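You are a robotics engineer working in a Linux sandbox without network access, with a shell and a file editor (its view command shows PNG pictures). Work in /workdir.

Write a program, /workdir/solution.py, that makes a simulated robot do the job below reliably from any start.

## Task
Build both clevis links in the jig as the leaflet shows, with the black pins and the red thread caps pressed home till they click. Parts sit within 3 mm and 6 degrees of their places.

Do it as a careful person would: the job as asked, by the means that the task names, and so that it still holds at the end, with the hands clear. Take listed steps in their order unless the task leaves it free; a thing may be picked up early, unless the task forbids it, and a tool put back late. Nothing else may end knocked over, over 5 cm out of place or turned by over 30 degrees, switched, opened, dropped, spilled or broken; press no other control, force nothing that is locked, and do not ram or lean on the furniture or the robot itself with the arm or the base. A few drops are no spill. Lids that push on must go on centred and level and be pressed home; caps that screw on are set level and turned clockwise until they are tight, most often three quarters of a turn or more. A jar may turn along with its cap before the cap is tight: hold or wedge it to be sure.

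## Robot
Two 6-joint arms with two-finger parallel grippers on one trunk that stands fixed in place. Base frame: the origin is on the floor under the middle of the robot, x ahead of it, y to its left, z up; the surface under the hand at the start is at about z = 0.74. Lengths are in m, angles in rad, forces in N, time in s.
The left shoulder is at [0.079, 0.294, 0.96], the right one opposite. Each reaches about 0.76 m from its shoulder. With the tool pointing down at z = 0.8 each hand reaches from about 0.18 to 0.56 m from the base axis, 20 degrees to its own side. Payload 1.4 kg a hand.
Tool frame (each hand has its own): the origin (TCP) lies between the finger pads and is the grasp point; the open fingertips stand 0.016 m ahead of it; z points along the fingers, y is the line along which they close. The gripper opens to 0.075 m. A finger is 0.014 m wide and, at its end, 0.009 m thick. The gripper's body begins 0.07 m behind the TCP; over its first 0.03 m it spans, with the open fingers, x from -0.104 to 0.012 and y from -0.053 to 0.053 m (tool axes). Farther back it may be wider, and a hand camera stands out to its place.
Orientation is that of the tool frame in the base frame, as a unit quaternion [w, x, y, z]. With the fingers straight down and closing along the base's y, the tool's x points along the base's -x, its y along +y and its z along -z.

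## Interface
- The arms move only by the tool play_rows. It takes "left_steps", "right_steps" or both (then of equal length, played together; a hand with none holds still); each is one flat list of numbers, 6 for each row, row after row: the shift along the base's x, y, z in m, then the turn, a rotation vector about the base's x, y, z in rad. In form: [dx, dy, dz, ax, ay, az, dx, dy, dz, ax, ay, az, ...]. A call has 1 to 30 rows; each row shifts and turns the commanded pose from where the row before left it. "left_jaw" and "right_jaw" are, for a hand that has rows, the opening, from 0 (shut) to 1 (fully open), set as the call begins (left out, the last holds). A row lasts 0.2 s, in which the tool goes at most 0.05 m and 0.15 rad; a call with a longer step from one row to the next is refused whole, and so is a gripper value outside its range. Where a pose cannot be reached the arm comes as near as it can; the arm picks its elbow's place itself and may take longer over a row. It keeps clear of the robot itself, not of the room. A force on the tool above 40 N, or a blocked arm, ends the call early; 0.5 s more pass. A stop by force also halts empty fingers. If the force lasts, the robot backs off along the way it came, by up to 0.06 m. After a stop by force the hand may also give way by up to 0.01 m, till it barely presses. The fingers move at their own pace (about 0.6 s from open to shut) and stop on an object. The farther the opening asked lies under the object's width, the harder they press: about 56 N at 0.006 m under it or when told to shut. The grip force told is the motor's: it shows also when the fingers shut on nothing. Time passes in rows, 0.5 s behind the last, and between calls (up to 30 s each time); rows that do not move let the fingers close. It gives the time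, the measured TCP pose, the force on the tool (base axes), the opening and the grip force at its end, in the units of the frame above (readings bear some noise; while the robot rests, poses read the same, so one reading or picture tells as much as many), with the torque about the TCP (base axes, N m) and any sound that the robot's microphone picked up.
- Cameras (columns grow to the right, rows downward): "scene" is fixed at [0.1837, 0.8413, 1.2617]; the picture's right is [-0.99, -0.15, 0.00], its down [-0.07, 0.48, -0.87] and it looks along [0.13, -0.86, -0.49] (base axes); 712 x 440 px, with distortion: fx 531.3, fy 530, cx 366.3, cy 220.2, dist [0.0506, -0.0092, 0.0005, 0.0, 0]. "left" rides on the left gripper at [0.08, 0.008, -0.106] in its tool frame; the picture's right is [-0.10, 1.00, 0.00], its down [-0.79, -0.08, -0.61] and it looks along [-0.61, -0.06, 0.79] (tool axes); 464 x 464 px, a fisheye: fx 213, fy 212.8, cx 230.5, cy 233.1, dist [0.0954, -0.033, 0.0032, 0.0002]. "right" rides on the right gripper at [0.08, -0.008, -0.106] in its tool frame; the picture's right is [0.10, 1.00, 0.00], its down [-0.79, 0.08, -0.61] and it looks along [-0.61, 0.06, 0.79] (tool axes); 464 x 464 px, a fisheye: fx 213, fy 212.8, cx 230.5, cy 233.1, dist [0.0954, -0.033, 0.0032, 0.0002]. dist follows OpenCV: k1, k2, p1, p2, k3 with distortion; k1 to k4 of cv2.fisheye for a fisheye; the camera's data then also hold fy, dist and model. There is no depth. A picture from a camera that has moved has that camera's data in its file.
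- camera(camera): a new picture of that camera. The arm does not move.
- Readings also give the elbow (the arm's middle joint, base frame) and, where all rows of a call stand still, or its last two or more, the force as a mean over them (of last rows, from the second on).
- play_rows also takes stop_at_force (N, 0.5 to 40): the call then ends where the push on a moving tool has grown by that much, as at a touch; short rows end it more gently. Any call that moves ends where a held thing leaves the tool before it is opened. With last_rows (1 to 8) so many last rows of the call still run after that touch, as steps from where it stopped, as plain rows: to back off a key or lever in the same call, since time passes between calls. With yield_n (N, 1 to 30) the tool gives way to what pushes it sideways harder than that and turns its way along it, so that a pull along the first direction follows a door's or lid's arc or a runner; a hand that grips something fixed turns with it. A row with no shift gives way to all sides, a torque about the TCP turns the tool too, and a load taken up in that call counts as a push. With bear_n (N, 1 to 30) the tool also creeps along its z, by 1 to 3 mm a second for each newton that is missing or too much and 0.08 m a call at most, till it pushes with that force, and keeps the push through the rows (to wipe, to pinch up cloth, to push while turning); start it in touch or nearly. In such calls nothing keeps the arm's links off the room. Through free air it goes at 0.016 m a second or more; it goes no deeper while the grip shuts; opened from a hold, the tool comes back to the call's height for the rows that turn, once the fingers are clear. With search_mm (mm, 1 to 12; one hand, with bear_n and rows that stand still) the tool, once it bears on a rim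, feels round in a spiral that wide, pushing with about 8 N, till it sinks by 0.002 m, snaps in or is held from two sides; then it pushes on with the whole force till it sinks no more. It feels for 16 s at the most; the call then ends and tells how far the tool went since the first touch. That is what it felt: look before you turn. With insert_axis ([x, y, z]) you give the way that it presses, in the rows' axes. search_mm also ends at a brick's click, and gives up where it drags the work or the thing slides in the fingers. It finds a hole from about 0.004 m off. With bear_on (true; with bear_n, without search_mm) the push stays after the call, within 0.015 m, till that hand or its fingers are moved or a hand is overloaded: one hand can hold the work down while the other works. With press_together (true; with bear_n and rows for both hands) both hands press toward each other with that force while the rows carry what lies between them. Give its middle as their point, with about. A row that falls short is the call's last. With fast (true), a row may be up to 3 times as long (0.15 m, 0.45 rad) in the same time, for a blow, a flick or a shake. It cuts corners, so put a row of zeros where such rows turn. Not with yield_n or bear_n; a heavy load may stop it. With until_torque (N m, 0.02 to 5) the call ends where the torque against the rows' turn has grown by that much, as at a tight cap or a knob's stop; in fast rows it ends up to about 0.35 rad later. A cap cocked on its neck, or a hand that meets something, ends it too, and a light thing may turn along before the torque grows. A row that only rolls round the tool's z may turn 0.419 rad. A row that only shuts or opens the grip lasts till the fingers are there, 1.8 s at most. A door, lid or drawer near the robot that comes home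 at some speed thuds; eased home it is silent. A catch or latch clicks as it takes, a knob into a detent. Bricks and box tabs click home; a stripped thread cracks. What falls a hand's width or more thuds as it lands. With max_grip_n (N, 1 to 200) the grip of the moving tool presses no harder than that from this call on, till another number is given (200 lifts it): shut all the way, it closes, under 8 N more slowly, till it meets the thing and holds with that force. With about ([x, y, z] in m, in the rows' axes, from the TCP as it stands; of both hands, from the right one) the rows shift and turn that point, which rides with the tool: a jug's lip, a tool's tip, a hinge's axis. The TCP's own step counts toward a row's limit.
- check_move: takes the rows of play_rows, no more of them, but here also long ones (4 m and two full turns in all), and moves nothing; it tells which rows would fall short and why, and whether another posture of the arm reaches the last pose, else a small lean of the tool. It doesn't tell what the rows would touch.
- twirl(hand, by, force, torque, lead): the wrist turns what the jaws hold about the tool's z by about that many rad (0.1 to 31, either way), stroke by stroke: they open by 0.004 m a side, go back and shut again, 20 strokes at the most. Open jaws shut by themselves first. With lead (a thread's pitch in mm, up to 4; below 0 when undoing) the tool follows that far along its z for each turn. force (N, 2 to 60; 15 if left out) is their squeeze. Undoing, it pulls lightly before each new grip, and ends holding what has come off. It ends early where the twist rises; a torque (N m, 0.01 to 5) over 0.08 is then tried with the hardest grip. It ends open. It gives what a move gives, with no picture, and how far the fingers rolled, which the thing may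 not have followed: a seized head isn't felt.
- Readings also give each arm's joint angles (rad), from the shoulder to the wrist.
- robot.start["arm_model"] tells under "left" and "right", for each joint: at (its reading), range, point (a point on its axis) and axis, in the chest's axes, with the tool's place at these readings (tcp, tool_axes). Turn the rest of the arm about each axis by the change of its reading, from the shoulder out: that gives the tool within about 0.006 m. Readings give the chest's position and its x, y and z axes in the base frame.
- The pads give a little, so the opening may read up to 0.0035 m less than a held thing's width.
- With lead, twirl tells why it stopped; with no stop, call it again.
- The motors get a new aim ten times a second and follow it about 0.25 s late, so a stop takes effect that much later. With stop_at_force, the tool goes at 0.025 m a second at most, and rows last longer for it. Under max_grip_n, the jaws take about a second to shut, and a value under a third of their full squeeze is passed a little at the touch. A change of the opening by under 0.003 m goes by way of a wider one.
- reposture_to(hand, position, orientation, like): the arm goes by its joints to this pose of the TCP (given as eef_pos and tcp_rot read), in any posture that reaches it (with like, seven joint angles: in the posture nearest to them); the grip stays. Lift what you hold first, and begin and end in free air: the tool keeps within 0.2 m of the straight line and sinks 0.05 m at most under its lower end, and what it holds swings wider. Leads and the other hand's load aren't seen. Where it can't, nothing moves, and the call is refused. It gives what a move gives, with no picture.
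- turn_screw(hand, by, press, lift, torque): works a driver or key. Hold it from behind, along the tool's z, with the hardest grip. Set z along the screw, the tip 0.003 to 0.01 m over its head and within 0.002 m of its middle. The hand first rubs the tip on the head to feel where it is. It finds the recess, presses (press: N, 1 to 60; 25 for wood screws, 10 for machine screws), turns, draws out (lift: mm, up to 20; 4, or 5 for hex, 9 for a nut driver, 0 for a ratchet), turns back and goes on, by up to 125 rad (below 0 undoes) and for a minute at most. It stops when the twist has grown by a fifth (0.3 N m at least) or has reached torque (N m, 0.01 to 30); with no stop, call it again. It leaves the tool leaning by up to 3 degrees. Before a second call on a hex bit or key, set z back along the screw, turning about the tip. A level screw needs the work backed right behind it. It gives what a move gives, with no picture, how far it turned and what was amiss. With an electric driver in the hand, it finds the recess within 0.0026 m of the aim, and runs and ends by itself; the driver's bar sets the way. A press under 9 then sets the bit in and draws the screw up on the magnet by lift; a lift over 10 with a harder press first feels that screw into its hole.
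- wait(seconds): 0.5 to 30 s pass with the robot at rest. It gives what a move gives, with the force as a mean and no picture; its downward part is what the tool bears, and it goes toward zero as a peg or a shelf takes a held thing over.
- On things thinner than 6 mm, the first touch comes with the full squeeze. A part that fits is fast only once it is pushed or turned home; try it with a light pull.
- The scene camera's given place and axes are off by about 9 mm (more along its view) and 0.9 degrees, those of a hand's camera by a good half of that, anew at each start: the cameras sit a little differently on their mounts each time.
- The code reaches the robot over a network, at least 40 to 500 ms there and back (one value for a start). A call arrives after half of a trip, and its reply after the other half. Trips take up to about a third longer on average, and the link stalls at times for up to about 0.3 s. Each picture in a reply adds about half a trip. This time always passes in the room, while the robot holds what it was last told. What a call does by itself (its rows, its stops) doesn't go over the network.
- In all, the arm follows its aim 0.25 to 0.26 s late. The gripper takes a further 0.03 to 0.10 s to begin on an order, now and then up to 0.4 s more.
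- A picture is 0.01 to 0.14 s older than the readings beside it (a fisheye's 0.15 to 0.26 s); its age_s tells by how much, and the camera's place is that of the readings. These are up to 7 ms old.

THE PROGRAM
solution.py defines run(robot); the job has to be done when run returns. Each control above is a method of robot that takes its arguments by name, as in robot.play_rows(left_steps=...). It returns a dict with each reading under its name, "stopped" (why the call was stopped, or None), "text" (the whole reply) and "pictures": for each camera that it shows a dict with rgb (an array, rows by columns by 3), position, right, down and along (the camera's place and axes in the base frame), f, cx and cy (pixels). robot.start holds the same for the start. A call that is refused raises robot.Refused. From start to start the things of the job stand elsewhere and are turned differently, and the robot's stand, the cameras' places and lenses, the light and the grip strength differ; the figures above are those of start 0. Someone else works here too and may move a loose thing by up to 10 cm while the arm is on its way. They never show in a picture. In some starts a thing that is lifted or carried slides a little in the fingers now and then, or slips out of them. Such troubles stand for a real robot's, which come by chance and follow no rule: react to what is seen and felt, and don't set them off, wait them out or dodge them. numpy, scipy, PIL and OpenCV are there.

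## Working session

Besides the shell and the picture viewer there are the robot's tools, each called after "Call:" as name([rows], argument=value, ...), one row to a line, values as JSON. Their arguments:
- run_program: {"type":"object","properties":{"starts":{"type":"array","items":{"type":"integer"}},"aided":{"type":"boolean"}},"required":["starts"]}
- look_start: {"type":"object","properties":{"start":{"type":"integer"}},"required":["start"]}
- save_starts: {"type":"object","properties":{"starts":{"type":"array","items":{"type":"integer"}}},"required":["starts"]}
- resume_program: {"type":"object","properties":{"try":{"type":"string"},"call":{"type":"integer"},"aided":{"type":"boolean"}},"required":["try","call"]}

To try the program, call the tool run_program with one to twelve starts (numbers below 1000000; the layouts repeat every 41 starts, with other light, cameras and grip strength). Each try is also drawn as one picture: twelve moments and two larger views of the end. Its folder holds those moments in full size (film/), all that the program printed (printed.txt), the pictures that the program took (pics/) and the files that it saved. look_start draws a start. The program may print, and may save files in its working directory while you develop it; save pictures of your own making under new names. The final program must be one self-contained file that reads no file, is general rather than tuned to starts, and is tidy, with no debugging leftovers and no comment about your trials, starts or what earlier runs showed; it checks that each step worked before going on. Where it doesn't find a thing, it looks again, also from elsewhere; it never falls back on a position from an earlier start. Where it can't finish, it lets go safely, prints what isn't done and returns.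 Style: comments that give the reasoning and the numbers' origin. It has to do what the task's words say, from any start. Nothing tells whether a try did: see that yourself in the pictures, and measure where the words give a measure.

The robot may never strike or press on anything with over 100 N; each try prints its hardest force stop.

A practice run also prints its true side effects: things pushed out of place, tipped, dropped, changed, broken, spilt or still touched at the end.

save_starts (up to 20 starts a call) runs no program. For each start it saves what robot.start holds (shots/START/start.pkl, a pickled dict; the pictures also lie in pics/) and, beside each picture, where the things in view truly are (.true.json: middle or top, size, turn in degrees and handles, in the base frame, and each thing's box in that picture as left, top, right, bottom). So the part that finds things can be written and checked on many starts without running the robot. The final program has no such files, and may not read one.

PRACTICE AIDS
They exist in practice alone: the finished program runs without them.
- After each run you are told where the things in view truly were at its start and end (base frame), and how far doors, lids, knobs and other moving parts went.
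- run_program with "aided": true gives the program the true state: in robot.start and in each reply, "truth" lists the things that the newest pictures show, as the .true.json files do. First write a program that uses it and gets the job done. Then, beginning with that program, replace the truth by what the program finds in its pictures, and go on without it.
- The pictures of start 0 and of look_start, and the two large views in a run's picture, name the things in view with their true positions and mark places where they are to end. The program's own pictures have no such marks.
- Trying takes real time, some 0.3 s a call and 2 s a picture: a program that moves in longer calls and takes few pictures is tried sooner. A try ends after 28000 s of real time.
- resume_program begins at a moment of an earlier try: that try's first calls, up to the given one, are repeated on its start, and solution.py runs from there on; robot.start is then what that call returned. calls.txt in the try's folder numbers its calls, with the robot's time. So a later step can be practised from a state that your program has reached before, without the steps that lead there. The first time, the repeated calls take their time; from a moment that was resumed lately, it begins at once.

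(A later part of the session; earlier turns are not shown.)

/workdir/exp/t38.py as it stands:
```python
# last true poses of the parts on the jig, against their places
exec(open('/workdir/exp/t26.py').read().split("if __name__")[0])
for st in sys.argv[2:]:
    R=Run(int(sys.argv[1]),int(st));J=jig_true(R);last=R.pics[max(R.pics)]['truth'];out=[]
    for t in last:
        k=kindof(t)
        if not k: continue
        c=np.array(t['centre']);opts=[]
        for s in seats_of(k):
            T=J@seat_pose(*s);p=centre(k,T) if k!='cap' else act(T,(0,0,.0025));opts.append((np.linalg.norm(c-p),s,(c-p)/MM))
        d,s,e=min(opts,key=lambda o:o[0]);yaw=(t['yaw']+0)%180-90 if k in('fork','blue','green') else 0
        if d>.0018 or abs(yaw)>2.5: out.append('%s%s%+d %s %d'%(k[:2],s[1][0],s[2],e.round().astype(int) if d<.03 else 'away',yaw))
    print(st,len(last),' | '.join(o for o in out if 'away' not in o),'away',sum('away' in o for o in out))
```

```bash
cd /workdir && export OMP_NUM_THREADS=1 && cp -r src src_025
for s in 96 120 107 92 100 82 62 67 76 73 47 58; do echo "== $s"; ./lb 25 $s; done; python3 exp/t38.py 25 96 120 107 92 100 82 62 67 76 73 47 58 2>&1 | cut -c1-170 | tail -14
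```

```text
== 96
 321 579 MOVE fork green -1 left cost 3.6 w66 [0.19 0.31 0.75] -10/0/-35 ROUGH via [0.38 0.22 0.75]
== 120
== 107
 343 567 MOVE fork blue 1 left cost 0.0 w24 [0.38 0.27 0.75] -68/-1/2 direct
 378 624 NO MOVE fork [fork blue -1] []
 574 964 MOVE cap green 1 left cost 2.4 w16 [ 0.39 -0.09 0.76] -8/0/12 direct
== 92
 58 106 MOVE green green 0 left cost 5.2 w25 [0.67 0.04 0.74] -64/6/49 direct
 blocked 1 search 
 84 155 TROUBLE : stopped in row 6 left hand: the held thing left the tool; the commanded pose is now the measured one
 139 246 MOVE bush green -1 left cost 0.3 w20 [ 0.51 -0.02 0.75] -150/0/-10 direct
 220 387 MOVE bush blue -1 right cost 0.7 w20 [ 0.51 -0.02 0.75] 110/0/20 direct
 224 400 MOVE bush blue -1 left cost 0.9 w20 [ 0.51 -0.02 0.75] -150/0/-10 direct
 229 420 MOVE bush blue -1 right cost 0.7 w20 [ 0.51 -0.02 0.75] 100/0/10 direct
 234 439 MOVE bush blue -1 right cost 0.3 w20 [ 0.51 -0.02 0.75] 100/0/10 direct
 240 465 MOVE bush blue -1 right cost 0.3 w20 [ 0.51 -0.02 0.75] 100/0/10 direct
 300 573 MOVE bush blue 1 left cost 0.7 w20 [ 0.51 -0.02 0.75] -150/0/-10 direct
 304 587 MOVE bush blue 1 right cost 1.3 w20 [ 0.51 -0.02 0.75] 130/0/0 direct
 309 610 MOVE bush blue 1 right cost 1.1 w20 [ 0.51 -0.02 0.75] 110/0/20 direct
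 313 626 MOVE bush blue 1 right cost 2.0 w20 [ 0.51 -0.02 0.75] 130/0/0 direct
 317 642 MOVE bush blue 1 right cost 1.2 w20 [ 0.51 -0.02 0.75] -60/0/-20 direct
 370 728 MOVE fork green 1 left cost 0.3 w24 [0.51 0.19 0.75] -95/0/0 direct
 585 1108 MOVE pin blue -1 right cost 1.4 w17 [ 0.63 -0.12 0.76] -100/0/-30 direct
 blocked 2 search 12
 597 1134 TROUBLE the fingers did not get the pin
 602 1142 MOVE pin blue -1 right cost 3.0 w37 [ 0.62 -0.1 0.75] -40/0/45 ROUGH via [ 0.38 -0.22 0.75]
 620 1178 MOVE pin blue -1 right cost 1.4 w17 [ 0.38 -0.22 0.75] -55/0/51 direct
 blocked 0 search 2
 652 1258 NO MOVE pin [pin blue 1] [array[[ 0.16 0.49 0.86 0.55] [-0.09 0.87 -0.48 0.02] [-0.98 -0. 0.19 0.74]]]
== 100
 194 314 MOVE fork green 1 left cost 0.5 w24 [0.31 0.35 0.75] -77/0/0 direct
 209 341 TROUBLE : stopped in row 8 left hand: the held thing left the tool; the commanded pose is now the measured one
 384 688 MOVE pin green 1 left cost 0.0 w17 [ 0.3 -0.05 0.76] -130/0/0 direct
 456 830 MOVE pin blue 1 right cost 4.8 w17 [ 0.64 -0.15 0.76] 140/0/-38 direct
 651 1172 MOVE cap blue 1 left cost 3.3 w16 [ 0.42 -0.15 0.76] -6/0/29 direct
 blocked 1 search 6
 666 1202 TROUBLE the fingers do not get down to the cap
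== 82
== 62
 146 250 MOVE bush blue -1 right cost 0.0 w20 [ 0.55 -0.15 0.75] -50/0/0 direct
 180 318 MOVE bush blue -1 right cost 0.9 w20 [ 0.55 -0.15 0.75] 90/0/0 direct
 298 517 MOVE fork blue 1 left cost 0.1 w24 [0.28 0.36 0.75] 101/0/0 direct
 blocked 1 search 1
 331 574 NO MOVE fork [fork blue -1] []
 531 1012 MOVE cap green -1 right cost 1.0 w16 [ 0.44 -0.15 0.76] 1/0/12 direct
 652 1206 MOVE cap blue 1 left cost 1.7 w16 [ 0.44 -0.03 0.76] 0/0/12 direct
== 67
== 76
 474 942 MOVE cap green -1 right cost 1.9 w16 [ 0.44 -0.15 0.76] 0/0/12 direct
== 73
 138 243 MOVE bush blue -1 right cost 0.0 w20 [ 0.57 -0.32 0.75] -110/0/0 direct
 181 315 MOVE bush blue -1 right cost 0.6 w20 [ 0.57 -0.32 0.75] -110/0/0 direct
 186 331 MOVE bush blue -1 right cost 0.5 w20 [ 0.57 -0.32 0.75] -110/0/0 direct
 455 810 MOVE pin blue -1 right cost 0.3 w17 [0.45 0.08 0.76] -70/0/-10 direct
 blocked search 3
 484 859 NO MOVE cap [cap blue 1 cap blue -1 cap green 1 cap green -1] [array[[ 0. -0.14 -0.99 0.41] [-0. -0.99 0.14 -0.15] [-1. 0. -0. 0.76
 492 887 MOVE cap green -1 right cost 1.8 w16 [ 0.4 -0.19 0.76] -8/0/12 direct
 531 954 MOVE cap green 1 left cost 3.1 w16 [ 0.41 -0.11 0.76] -8/0/22 direct
 629 1148 MOVE cap blue 1 right cost 1.1 w16 [ 0.32 -0.22 0.75] 0/0/0 direct
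== 47
 112 195 MOVE bush green 1 right cost 1.2 w20 [ 0.63 -0.28 0.75] -120/0/-20 direct
 432 782 MOVE pin green 1 right cost 0.5 w17 [ 0.54 -0.01 0.76] 30/0/20 direct
== 58
 159 282 MOVE bush blue -1 left cost 0.3 w20 [0.36 0.24 0.75] 0/0/0 direct
 213 370 MOVE bush blue 1 right cost 3.5 w20 [ 0.66 -0.21 0.75] 40/0/38 via [0.36 0.24 0.75]
 blocked 2 search 
 227 403 TROUBLE : stopped in row 6 right hand: the force on the tool passed its limit at 40 N the readings are from after the stop; the com
 598 1053 MOVE cap green 1 left cost 4.3 w16 [ 0.54 -0.13 0.76] 1/0/46 direct
96 16 fog-1 [ 0 -1  0] 5 away 0
120 16 fog-1 [ 0 -1  0] 6 away 0
107 16 fog-1 [ 0 -1  0] 4 away 0
92 16 fog-1 [ 1 -1  0] 9 away 0
100 16 fob+1 [ 0 -1  0] 5 away 0
82 16 fog-1 [ 1 -1  0] 5 | fob-1 [ 0 -1  0] 3 away 0
62 16  away 0
67 16  away 0
76 16 fog+1 [0 1 0] -4 away 0
73 16 fog-1 [0 0 0] 6 away 0
47 16 fog-1 [ 0 -1  0] 7 away 0
58 16 fob-1 [-1 -1  0] 3 away 0
```

```bash
cd /workdir; ls; wc -l src/*; cat final.sh; cat build.sh
```

```text
__pycache__
build.sh
dev.py
exp
final.sh
lb
lg
pics
plot.py
runs
shots
solution.py
src
src_014
src_017
src_018
src_019
src_020
src_022
src_025
start0
tl.py
v
   155 src/10_geometry.py
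   278 src/20_vision.py
   116 src/30_models.py
   110 src/35_calibration.py
    72 src/40_room.py
   231 src/45_arm.py
   136 src/50_scene.py
   340 src/55_find.py
   345 src/60_plan.py
   139 src/65_look.py
   179 src/70_skills.py
   317 src/75_fit.py
   159 src/80_job.py
    11 src/90_run.py
  2588 total
#!/bin/bash
# the program as handed in: src without the #dbg lines
cd /workdir; cat src/[1-9]*.py | grep -v '#dbg$' > solution.py; python3 -m py_compile solution.py; python3 -m pyflakes solution.py 2>/dev/null; wc -l solution.py
#!/bin/bash
# build.sh exp/eN.py : src + recorder + experiment
cd /workdir; cat src/[1-8]*.py exp/rec.py "$@" > solution.py; python3 -m py_compile solution.py
```

```bash
cd /workdir; cat src/10_geometry.py src/20_vision.py src/30_models.py
```

```text
import re
from contextlib import suppress
from itertools import product

import cv2
import numpy as np
from scipy.optimize import linear_sum_assignment
from scipy.spatial import ConvexHull
from scipy.spatial.transform import Rotation

MM = 0.001
DEG = np.pi / 180
TABLE = 0.74
UP = np.array([0.0, 0.0, 1.0])
HANDS = ("left", "right")


# ---------------------------------------------------------------- geometry

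def unit(v):
    v = np.asarray(v, float)
    return v / (np.linalg.norm(v, axis=-1, keepdims=True) + 1e-12)


def rot(axis, angle):
    """Turn about x, y or z (0, 1, 2); angle may be an array."""
    angle = np.asarray(angle, float)
    R = np.zeros(angle.shape + (3, 3))
    i, j = (axis + 1) % 3, (axis + 2) % 3
    R[..., axis, axis] = 1
    R[..., i, i] = R[..., j, j] = np.cos(angle)
    R[..., j, i] = np.sin(angle)
    R[..., i, j] = -np.sin(angle)
    return R


def pose(p=(0, 0, 0), R=np.eye(3)):
    p, R = np.asarray(p, float), np.asarray(R, float)
    T = np.zeros(np.broadcast_shapes(p.shape[:-1], R.shape[:-2]) + (4, 4))
    T[..., :3, :3], T[..., :3, 3], T[..., 3, 3] = R, p, 1
    return T


def inv(T):
    R = np.swapaxes(T[..., :3, :3], -1, -2)
    return pose(-(R @ T[..., :3, 3:])[..., 0], R)


def act(T, P):
    """The points P carried by the pose T, or by each pose of a stack."""
    moved = np.asarray(P, float) @ np.swapaxes(T[..., :3, :3], -1, -2)
    return moved + (T[:3, 3] if T.ndim == 2 else T[..., None, :3, 3])


def twist(x):
    return pose(x[:3], Rotation.from_rotvec(x[3:6]).as_matrix())


def untwist(T):
    return np.r_[T[:3, 3], Rotation.from_matrix(T[:3, :3]).as_rotvec()]


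def step_between(A, B):
    """Shift and turn from pose A to pose B, in the base's axes."""
    return np.r_[B[:3, 3] - A[:3, 3], Rotation.from_matrix(B[:3, :3] @ A[:3, :3].T).as_rotvec()]


def stepped(T, step):
    return pose(T[:3, 3] + step[:3], Rotation.from_rotvec(step[3:]).as_matrix() @ T[:3, :3])


def raised(T, height):
    return pose((0, 0, height)) @ T


def heading(v):
    return np.arctan2(v[..., 1], v[..., 0])


def wrap(angle):
    return (angle + np.pi) % (2 * np.pi) - np.pi


def spread(shift, turn, axes=np.eye(3), about=(0, 0, 0)):
    """Covariance of a pose in its own frame, from deviations in mm and degrees
    along the given axes (columns), the turns being about the given point."""
    B = np.zeros((6, 6))
    B[:3, :3] = axes * np.multiply(shift, MM)
    B[3:, 3:] = axes * np.multiply(turn, DEG)
    B[:3, 3:] = np.cross(about, B[3:, 3:].T).T
    return B @ B.T


def grid(xs, ys, z):
    X, Y = np.meshgrid(xs, ys, indexing="ij")
    return np.dstack([X, Y, np.full_like(X, z)])


# ---------------------------------------------------------------- the arms' joints
# Lengths, offsets and ranges are those of robot.start["arm_model"]. The two
# arms are mirror images. The model's third joint is fixed and is left out.

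MIRROR = {"left": -1.0, "right": 1.0}
LINKS = np.array([0.264, 0.2522, 0.074])
ELBOW_ZERO = 0.2402
LEAST_BEND = 0.2        # a nearly straight elbow cannot steer outward, so that counts as a limit too
WRIST_TO_TCP = np.array([0.044, 0.0, 0.1663])
JOINT_LOW = np.array([-2.583, -1.536, 0.035, -1.536, 0.035, -2.059])
JOINT_HIGH = np.array([3.019, 2.059, 3.054, 1.536, 3.107, 2.059])
DOWN = np.diag([-1.0, 1.0, -1.0])


def shoulder(hand):
    return np.array([0.06, -0.3 * MIRROR[hand], 0.96])


def tool_axes(yaw, tilt=0.0):
    """Fingers down, the camera looking along yaw; tilt swings the tips that way."""
    return rot(2, yaw) @ rot(1, -np.asarray(tilt)) @ DOWN


def link_angles(q):
    return np.stack([q[..., 1], q[..., 1] + q[..., 2] - ELBOW_ZERO, q[..., 1:4].sum(-1)], -1)


def forward(hand, q):
    m, a = MIRROR[hand], link_angles(q)
    out, turn = 0.02 + np.sin(a) @ LINKS, m * q[..., 0]
    R = (rot(2, turn) @ rot(1, a[..., 2] - np.pi) @ rot(0, m * (np.pi / 2 - q[..., 4]))
         @ DOWN @ rot(2, m * q[..., 5]))
    wrist = np.stack([out * np.cos(turn), out * np.sin(turn), np.cos(a) @ LINKS], -1)
    return pose(shoulder(hand) + wrist + R @ WRIST_TO_TCP, R)


def inverse(hand, T):
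    """Joint angles (elbow up) for tool poses, and the least room (rad) that a joint has left."""
    m, R = MIRROR[hand], T[..., :3, :3]
    wrist = T[..., :3, 3] - R @ WRIST_TO_TCP - shoulder(hand)
    turn = heading(wrist)
    M = rot(2, -turn) @ R
    pitch = np.arctan2(M[..., 0, 2], M[..., 2, 2]) % (2 * np.pi)
    roll = np.arcsin(np.clip(M[..., 1, 2], -1, 1))
    spin = np.swapaxes(rot(1, pitch - np.pi) @ rot(0, roll) @ DOWN, -1, -2) @ M
    upper, fore, short = LINKS
    out = np.hypot(wrist[..., 0], wrist[..., 1]) - 0.02 - short * np.sin(pitch)
    up = wrist[..., 2] - short * np.cos(pitch)
    cosine = (out ** 2 + up ** 2 - upper ** 2 - fore ** 2) / (2 * upper * fore)
    bend = np.arccos(np.clip(cosine, -1, 1))
    lift = np.arctan2(out, up) - np.arctan2(fore * np.sin(bend), upper + fore * np.cos(bend))
    q = np.stack([m * turn, lift, bend + ELBOW_ZERO, pitch - lift - bend - ELBOW_ZERO,
                  np.pi / 2 - m * roll, m * heading(spin[..., 0])], -1)
    room = np.minimum(q - JOINT_LOW, JOINT_HIGH - q).min(-1)
    return q, np.minimum(room, np.where(cosine > 1, 1 - cosine, bend) - LEAST_BEND)


# ---------------------------------------------------------------- pictures

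class View:
    """A picture with its lens and its place T (columns: right, down, along)."""

    def __init__(self, picture):
        self.rgb = np.asarray(picture["rgb"], np.float32)
        u, _, vt = np.linalg.svd(np.array([picture[k] for k in ("right", "down", "along")], float).T)
        self.T = pose(picture["position"], u @ vt)
        self.f = np.array([picture["f"], picture["fy"]], float)
        # The lens data count from the picture's corner, OpenCV from the first pixel's middle.
        self.c = np.array([picture["cx"], picture["cy"]], float) - 0.5
        self.k = np.array(picture["dist"], float)
        self.last_channel, self.screens = (None,), []

    def balance(self, table_colour):
        """Scale the colours so that the table is a grey of 180, also where its red runs into the limit of 255."""
        rgb, clipped = self.rgb * (180 / table_colour).astype(np.float32), np.clip(self.rgb / 10 - 24.2, 0, 1)
        self.rgb = rgb + clipped * (1 - clipped[..., 2:]) * (rgb.max(-1, keepdims=True) - rgb)
        self.last_channel = (None,)

    def bent(self, angle):
        s, k = angle * angle, self.k
        return 1 + s * (k[0] + s * (k[1] + s * (k[2] + s * k[3])))

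    def pixel(self, P):
        """Pixels of points given in the camera's own frame."""
        r = np.hypot(P[..., 0], P[..., 1]) + 1e-12
        angle = np.minimum(np.arctan2(r, P[..., 2]), 1.6)
        return P[..., :2] * (angle * self.bent(angle) / r)[..., None] * self.f + self.c

    def project(self, P):
        return self.pixel((np.asarray(P, float) - self.T[:3, 3]) @ self.T[:3, :3])

    def ray(self, uv):
        n = (np.asarray(uv, float) - self.c) / self.f
        r = angle = np.hypot(n[..., 0], n[..., 1]) + 1e-12
        for _ in range(8):
            angle = r / self.bent(angle)
        own = np.concatenate([n * (np.sin(angle) / r)[..., None], np.cos(angle)[..., None]], -1)
        return own @ self.T[:3, :3].T

    def on_level(self, uv, z):
        d = self.ray(uv)
        return self.T[:3, 3] + d * ((z - self.T[2, 3]) / np.minimum(d[..., 2], -1e-3))[..., None]

    def inside(self, uv, border=6):
        """The fisheye shows a disc of about 250 px radius, cut by the frame."""
        size = np.array(self.rgb.shape[1::-1])
        return ((np.linalg.norm(uv - self.c, axis=-1) < 250 - border)
                & (uv > border).all(-1) & (uv < size - 1 - border).all(-1))

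    def channel(self, weights):
        """A weighted sum of the colours, and its smoothed slopes."""
        if weights != self.last_channel[0]:
            image = self.rgb @ np.array(weights, np.float32)
            soft = cv2.GaussianBlur(image, (0, 0), 0.9)
            self.last_channel = weights, image, np.dstack(np.gradient(soft)[::-1])
        return self.last_channel[1:]


def sample(image, uv, how=cv2.INTER_LINEAR):
    uv = np.asarray(uv, np.float32)
    return cv2.remap(image, uv[..., 0], uv[..., 1], how, borderMode=cv2.BORDER_REPLICATE)


GREY = (0.33, 0.34, 0.33)


# ---------------------------------------------------------------- solid models

def box(xs, ys, zs):
    return np.array([(x, y, z) for x in xs for y in ys for z in zs], float)


def lathe(profile, axis=2, at=(0, 0, 0), n=24):
    """Corner points of a round body; profile lists (radius, place along the axis)."""
    a = (np.arange(n) + 0.5) * 2 * np.pi / n
    grow = 2 / (1 + np.cos(np.pi / n))      # the polygon's mean radius is then the round one
    rings = [np.c_[r * grow * np.cos(a), r * grow * np.sin(a), np.full(n, h)] for r, h in profile]
    return np.roll(np.concatenate(rings), axis - 2, axis=1) + at


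class Shape:
    """Convex pieces (given in mm) and points on those of their edges that a camera can see.

    An edge's tone says how the shape's colour channel changes on crossing it into
    the piece: +1 rises, -1 falls, 0 either way."""

    def __init__(self, channel=GREY):
        self.channel = channel
        self.planes, self.corners, self.marks = [], [], np.zeros((0, 16))

    def piece(self, points, outline=None, top=None, gap=1.5):
        """outline: tone of the piece's silhouette; top: tone of its top face's rim."""
        points = np.asarray(points, float) * MM
        hull = ConvexHull(points)
        self.planes.append(np.unique(hull.equations.round(7), axis=0))
        self.corners.append(points[hull.vertices])
        for face, (corners, neighbours) in enumerate(zip(hull.simplices, hull.neighbors)):
            for k, other in enumerate(neighbours):
                n1, n2 = hull.equations[face, :3], hull.equations[other, :3]
                rim = top is not None and max(n1[2], n2[2]) > 0.99 and n1 @ n2 < 0.85
                if other > face and n1 @ n2 < 0.9999 and (rim or outline is not None):
                    a, b = points[np.delete(corners, k)]
                    if np.cross(n1, n2) @ (b - a) < 0:
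                        a, b = b, a
                    tones = top if outline is None else outline, top if rim else np.nan
                    self.line(a, b, n1, n2, tones, gap, len(self.planes) - 1)
        return self

    def line(self, a, b, n1, n2, tones, gap, owner):
        length = np.linalg.norm(b - a)
        count = max(1, round(length / (gap * MM)))
        rest = np.r_[(b - a) / length, n1, n2, tones, length / count, owner]
        rows = [np.r_[a + (i + 0.5) / count * (b - a), rest] for i in range(count)]
        self.marks = np.vstack([self.marks] + rows)

    def wire(self, points, facing, tone, gap=1.5):
        """An edge that is seen whenever the direction `facing` looks at the camera."""
        points = np.asarray(points, float) * MM
            self.line(a, b, facing, np.zeros(3), (tone, np.nan), gap, -1)
        return self

    def ring(self, at, radius, tone, axis=2, side=1, n=20):
        points = lathe([(radius, 0)], axis, at, n)[::side]
        return self.wire(np.vstack([points, points[:1]]), np.eye(3)[axis] * side, tone)

    def joined(self):
        """Drop the edges that lie on another piece, where pieces merge into one face."""
        for i, planes in enumerate(self.planes):
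            within = (self.marks[:, :3] @ planes[:, :3].T + planes[:, 3]).max(1) < 0.02 * MM
            self.marks = self.marks[~within | np.isin(self.marks[:, 15], (i, -1))]
        return self

    def hides(self, eye, P, grow=0.0, owner=None):
        """Which of the points P lie in or behind a piece, seen from eye."""
        hidden = np.zeros(len(P), bool)
        for i, planes in enumerate(self.planes):
            start = planes[:, :3] @ eye + planes[:, 3] - grow
            rate = (P - eye) @ planes[:, :3].T
            t = -start / np.where(np.abs(rate) < 1e-12, 1e-12, rate)
            hit = np.where(rate < 0, t, 0).max(1) < np.minimum(np.where(rate < 0, 1, t).min(1), 1)
            hidden |= hit if owner is None else hit & (owner != i)
        return hidden

    def edges(self, eye):
        """Points, directions (the piece on their left), tones and lengths of the edges seen from eye."""
        m = self.marks
        front1, front2 = (((eye - m[:, :3]) * m[:, k:k + 3]).sum(1) > 0 for k in (6, 9))
        rim = front1 & front2 & ~np.isnan(m[:, 13])
        way = np.where(np.where(rim, m[:, 8] > m[:, 11], front1), 1, -1)
        tone = np.where(rim, m[:, 13], m[:, 12])
        seen = np.flatnonzero((front1 != front2) | rim)
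        near = m[seen, :3] + unit(eye - m[seen, :3]) * 0.3 * MM
        seen = seen[~self.hides(eye, near, 0.0, m[seen, 15])]
        return m[seen, :3], m[seen, 3:6] * way[seen, None], tone[seen], m[seen, 14]


# ---------------------------------------------------------------- fitting a model to a picture

class Outline:
    """The visible edges of a shape at pose T in one picture, and how they move with the pose."""

    def __init__(self, view, shape, T, screens=()):
        own = inv(view.T) @ T
        P, D, tone, length = shape.edges(inv(own)[:3, 3])
        uv = view.pixel(act(own, P))
        along = (view.pixel(act(own, P + D * 1e-4)) - uv) * 1e4
        length = length * np.linalg.norm(along, axis=1)
        keep = view.inside(uv) & (length > 0.2)
        for screen, at, grow in screens:
            keep[keep] = ~screen.hides((inv(at) @ view.T)[:3, 3], act(inv(at) @ T, P[keep]), grow)
        self.view, self.P, self.uv, self.tone = view, P[keep], uv[keep], tone[keep]
        self.length = np.minimum(length[keep], 4.0)
        self.normal = unit(along[keep])[:, ::-1] * (1, -1)
        self.image, self.slope = view.channel(shape.channel)
        moves = [np.tile(e, (len(self.P), 1)) for e in np.eye(3)] + [np.cross(e, self.P) for e in np.eye(3)]
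        self.flow = np.stack([(view.pixel(act(own, self.P + 1e-5 * m)) - self.uv) * 1e5 for m in moves], -1)

    def support(self, shifts):
        """For each trial shift of the pose, the share of the outline that lies on a like edge."""
        pick = slice(None, None, max(1, len(self.P) // 160))
        flow, weight = self.flow[pick], self.length[pick]
        uv = self.uv[pick] + (shifts @ flow.reshape(-1, 6).T).reshape(len(shifts), -1, 2)
        slope = sample(self.slope, uv)
        size = np.hypot(slope[..., 0], slope[..., 1])
        cosine = (slope * self.normal[pick].astype(np.float32)).sum(-1) / (size + 1e-3)
        cosine = np.where(self.tone[pick] == 0, np.abs(cosine), np.maximum(cosine * self.tone[pick], 0))
        return (cosine ** 4 * size / (size + 4)) @ weight / weight.sum()

    def offsets(self, reach):
        """How far along its normal each point has to go to the nearest strong edge, and that edge's slope."""
        d = np.arange(-reach - 1.5, reach + 1.6, 0.5)
        line = self.uv[:, None] + d[:, None] * self.normal[:, None]
        side = self.normal[:, None, ::-1] * (0.7, -0.7)
        p = sum(sample(self.image, line + s * side, cv2.INTER_CUBIC) for s in (-1, 0, 1)) / 3
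        g = (p[:, 3:-1] - p[:, 1:-3]) / 2 + (p[:, 4:] - p[:, :-4]) / 4
        like = np.where(self.tone[:, None] == 0, np.abs(g), g * self.tone[:, None])
        a, mid, b = like[:, :-2], like[:, 1:-1], like[:, 2:]
        height = np.where((mid >= a) & (mid > b), np.maximum(mid, 0), 0)
        where = d[3:-3] + np.clip(0.25 * (a - b) / np.minimum(a + b - 2 * mid, -1e-6), -0.5, 0.5)
        best = (np.sqrt(height) * np.exp(-0.5 * (where / (0.6 * reach)) ** 2)).argmax(1)
        rows = np.arange(len(best))
        return where[rows, best], height[rows, best] * np.sign(g[rows, best + 1])


class Fit:
    """A pose with its covariance; match is the share of the visible outline that was found."""

    def __init__(self, T, cov, match=0.0, length=0.0, support=0.0):
        self.T, self.cov, self.match, self.length, self.support = T, cov, match, length, support


def root(cov):
    values, vectors = np.linalg.eigh(cov)
    return vectors * np.sqrt(np.maximum(values, 0))


def search(view, shape, T, cov, screens=(), trials=1500):
    """The pose within the covariance whose outline lies best on the picture's edges."""
    outline = Outline(view, shape, T, screens)
    if len(outline.P) < 8:
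        return T
    B, rng = root(cov), np.random.default_rng(0)
    x = np.vstack([np.zeros(6), rng.normal(size=(trials, 6)) * 1.3])
    # Later rounds scatter round the best trials, by about a pixel along each of the pose's ways.
    _, pixels, ways = np.linalg.svd((outline.flow @ B).reshape(-1, 6) / np.sqrt(len(outline.P)),
                                    full_matrices=False)
    for width in (1.5, 0.8, 0.4, None):
        score = outline.support(x @ B.T) - 0.004 * (x * x).sum(1)
        best = x[np.argsort(-score)[:12]]
        if width:
            noise = rng.normal(size=(12 * 25, 6)) * np.minimum(width / (pixels + 1e-9), 0.5 * width)
            x = np.vstack([best, np.repeat(best, 25, 0) + noise @ ways])
    return T @ twist(B @ best[0])


def fit(view, shape, T, cov, screens=(), trials=1500):
    """Refine the expected pose T (with covariance cov) of a shape by the edges in one picture.

    screens lists (shape, pose, margin) of what may stand in the way, besides the robot itself."""
    screens, B = [*view.screens, *screens], root(cov)
    at = search(view, shape, T, cov, screens, trials)
    x = np.r_[np.linalg.lstsq(B, untwist(inv(T) @ at), rcond=1e-6)[0], 0, 0]
    for reach in (3.0, 2.0, 2.0):
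        outline = Outline(view, shape, T @ twist(B @ x[:6]), screens)
        if outline.length.sum() < 15:
            return Fit(T, cov)
        offset, height = outline.offsets(reach)
        # Two more unknowns keep the shape's size from being taken for its distance: blur moves all edges
        # toward their dark or bright side by some 0.2 px, and the model's size is good to about 0.25 mm.
        flow = np.einsum("ni,nij->nj", outline.normal, outline.flow)
        growth = (flow[:, :3] * outline.P).sum(1) / np.linalg.norm(shape.marks[:, :3], axis=1).max()
        J = np.c_[flow @ B, 0.2 * np.sign(height), 0.25 * MM * growth]
        offset = offset + J[:, :6] @ x[:6]
        # Edge points are good to about 0.3 px, and their errors hang together over some 8 px.
        trust = outline.length / 8 / 0.3 ** 2 * height ** 2 / (height ** 2 + 25)
        for _ in range(4):
            weight = trust / (1 + ((offset - J @ x) / (0.25 * reach)) ** 2)
            H = np.eye(8) + J.T @ (J * weight[:, None])
            x = np.linalg.solve(H, J.T @ (weight * offset))
    found = (np.abs(offset - J @ x) < 0.8) & (np.abs(height) > 2.5)
    return Fit(T @ twist(B @ x[:6]), B @ np.linalg.inv(H)[:6, :6] @ B.T,
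               outline.length @ found / outline.length.sum(), outline.length.sum(),
               outline.support(np.zeros((1, 6)))[0])


def silhouette(view, shape, T):
    """A mask of the pixels that a shape covers."""
    mask = np.zeros(view.rgb.shape[:2], np.uint8)
    for corners in shape.corners:
        # The lens bends long edges, so points between the corners are drawn too.
        points = np.vstack([corners, ((corners[:, None] + corners) / 2).reshape(-1, 3)]) if len(corners) < 20 else corners
        hull = cv2.convexHull(np.round(view.project(act(T, points)) * 8).astype(np.int32))
        cv2.fillConvexPoly(mask, hull, 1, shift=3)
    return mask


# ---------------------------------------------------------------- the gripper, the jig and the parts
# All sizes are in mm and were measured from hand camera pictures.

def camera_mount(hand):
    """The camera's place in the tool frame, as the robot's data give it."""
    m = MIRROR[hand]
    axes = np.array([[0, 1, 0], [-0.7918, 0, -0.6108], [-0.6108, 0, 0.7918]]).T
    return pose((0.08, -0.008 * m, -0.106), rot(2, -5.7 * DEG * m) @ axes)


def finger_outlines(opening):
    """The edges of both fingers that the hand's own camera sees against the table."""
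    rim = np.array([(5.7, 21.3, -44), (5.5, 15.7, -30), (6.8, 8.2, -15), (5.4, 6.0, -2), (6, 2.7, 15.5),
                    (6, 0.6, 16), (5.5, 0, 16), (-4, 0, 16), (-5.4, 0, 15), (-16.5, 0.2, 5),
                    (-29.4, 0.9, -10), (-42.7, 1.9, -25)]) + (0, opening / MM / 2, 0)
    shape = Shape()
    for side in (1, -1):
        shape.wire((rim * (1, side, 1))[::side], (0.6, 0, -0.8), -1)
    return shape


def gripper(opening):
    """The fingers and the body as solids, for what they hide from the camera."""
    tip = np.vstack([box((-5, 6), (0, 2.7), (16,)), box((-33, 6.5), (0, 8.4), (-15,))])
    base = np.vstack([box((-33, 6.5), (0, 8.4), (-15,)), box((-60, 6), (0,), (-40,)), box((-60, 6), (24,), (-48,)),
                      box((-70, 12), (-20, 24), (-62,))])
    shape = Shape().piece(box((-104, 12), (-55, 55), (-100, -58)))
    for side in (1, -1):
        for piece in (tip, base):
            shape.piece((piece + (0, opening / MM / 2, 0)) * (1, side, 1))
    return shape


# The slab that carries the arms; from behind its front edge a camera cannot see the table's near end.
SLAB = Shape().piece(box((-200, 162), (-420, 420), (800, 867)))
SLAB_FOOT = np.array([163.7, 0, 859.8])         # on the lower edge of its front
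SLAB_RIM = Shape().wire([SLAB_FOOT + (0, 400, 0), SLAB_FOOT - (0, 400, 0)], UP, -1, gap=3)

# The jig's frame lies in the middle of the plate's top, x toward the long nest.
PLATE = np.array([70.2, 138.2, 12.0])
NESTS = {"blue": (40, 60, 16), "green": (-40, 48, 9)}       # x of the nest, y of its holes and of its pegs
SADDLE = 6.5


def jig_shape():
    shape = Shape().piece(box((-PLATE[0], PLATE[0]), (-PLATE[1], PLATE[1]), (-11.1, 0)), outline=-1, gap=5)
    for x, hole, peg in NESTS.values():
        shape.piece(box((x - 8.9, x + 8.9), (13.5 - hole, hole - 13.5), (0, SADDLE)), top=1, gap=3)
        for end in (1, -1):
            shape.piece(lathe([(3.7, SADDLE), (3.7, 12.7), (1.6, 15.8)], at=(x, end * peg, 0), n=8))
            shape.ring((x, end * hole, 0), 6.1, 0, n=10)
            for side in (1, -1):
                shape.piece(box((x + side * 12.9, x + side * 16.3), (end * (hole - 7.7), end * (hole + 33.7)),
                                (0, 3.9)), top=1, gap=3)
    return shape


JIG = jig_shape()
# All that is not the plate's plain top: the saddles, pegs and rails, and the holes.
FITTINGS = Shape()
FITTINGS.corners = JIG.corners[1:] + [lathe([(7, 0)], at=(x, end * hole, 0), n=10) * MM
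                                      for x, hole, _ in NESTS.values() for end in (1, -1)]

# The rack's frame lies on the table under the middle of its row of caps, x toward its tall block.
CRADLES = [pose((0, y * MM, 14 * MM), rot(1, -np.pi / 2)) for y in (-60, -20, 20, 60)]
WARM = (1, 0, -1)


def rack_shape():
    shape = Shape(WARM).piece(box((-22.4, 74), (-85, 85), (0, 6)), outline=1, gap=5)
    shape.piece(box((38, 74), (-85, 85), (6, 29)), outline=1, gap=5).joined()
    # Each cap lies between two ribs, 3 mm high. Fingers that catch them lift the whole rack, so 1.5 mm are added.
    for cradle, side in product(CRADLES, (1, -1)):
        shape.piece(box((-11, 11), cradle[1, 3] / MM + side * np.array([8.3, 9.5]), (6, 10.5)))
    return shape


RACK = rack_shape()


def bar_shape(nest, channel):
    """x runs along the bar."""
    _, hole, peg = NESTS[nest]
    shape = Shape(channel).piece(box((-hole, hole), (-8.75, 8.75), (-4.3, 4.3)), outline=1, top=0, gap=2.5)
    for end in (1, -1):
        shape.piece(lathe([(12.6, -4.3), (12.6, 4.3)], at=(end * hole, 0, 0)), outline=1, top=0)
        for side in (1, -1):
            shape.ring((end * hole, 0, side * 4.3), 8.3, -1, side=side, n=16)
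            shape.ring((end * peg, 0, side * 4.3), 3.9, -1, side=side, n=10)
    return shape.joined()


def fork_shape():
    """The origin lies between the ears' holes, x runs toward the stud and z along the holes."""
    a = np.linspace(90, 270, 11) * DEG
    ear = np.vstack([12.25 * np.c_[np.cos(a), np.sin(a)], [(18.8, -12.25), (18.8, 12.25)]])
    shape = Shape().piece(box((18.8, 28.55), (-12.25, 12.25), (-11.9, 11.9)), outline=0, top=0)
    for side in (1, -1):
        shape.piece([(x, y, side * z) for x, y in ear for z in (6.8, 11.9)], outline=0, top=0)
        shape.ring((0, 0, side * 11.9), 5.05, 0, side=side, n=14)
    shape.piece(lathe([(8.9, 28.55), (8.9, 34.1), (7.9, 35.1)], axis=0, n=16), outline=0)
    return shape.piece(lathe([(5.75, 35.1), (5.75, 56.35), (4.55, 57.55)], axis=0, n=16), outline=0).joined()


# The round parts have their origin in the middle, and go in along their -z.
BUSH = (Shape(WARM).piece(lathe([(10, 4.1), (10, 5.5)]), outline=1)
        .piece(lathe([(6.4, -4.4), (7.4, -3.4), (7.4, 4.1)]), outline=1)
        .ring((0, 0, 5.5), 5.15, -1, n=16).ring((0, 0, -5.5), 5.15, -1, side=-1, n=16))
PIN = (Shape().piece(lathe([(8.2, 8.2), (8.7, 8.7), (8.7, 19.7), (7.25, 21.15)]), outline=-1)
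       .piece(lathe([(3.95, -20.8), (4.9, -18.8), (4.9, 8.2)], n=16), outline=0).ring((0, 0, 21.5), 3.6, 1, n=12))
CAP = Shape((1, -1, 0)).piece(lathe([(8.23, -10.85), (8.23, 9.45), (6.85, 10.85)]), outline=1).ring((0, 0, -10.85), 5.9, -1, side=-1, n=14)
FORK = fork_shape()
SHAPES = {"blue": bar_shape("blue", (-1, 0, 1)), "green": bar_shape("green", (-0.7, 1, -0.3)),
          "bush": BUSH, "fork": FORK, "pin": PIN, "cap": CAP}
```

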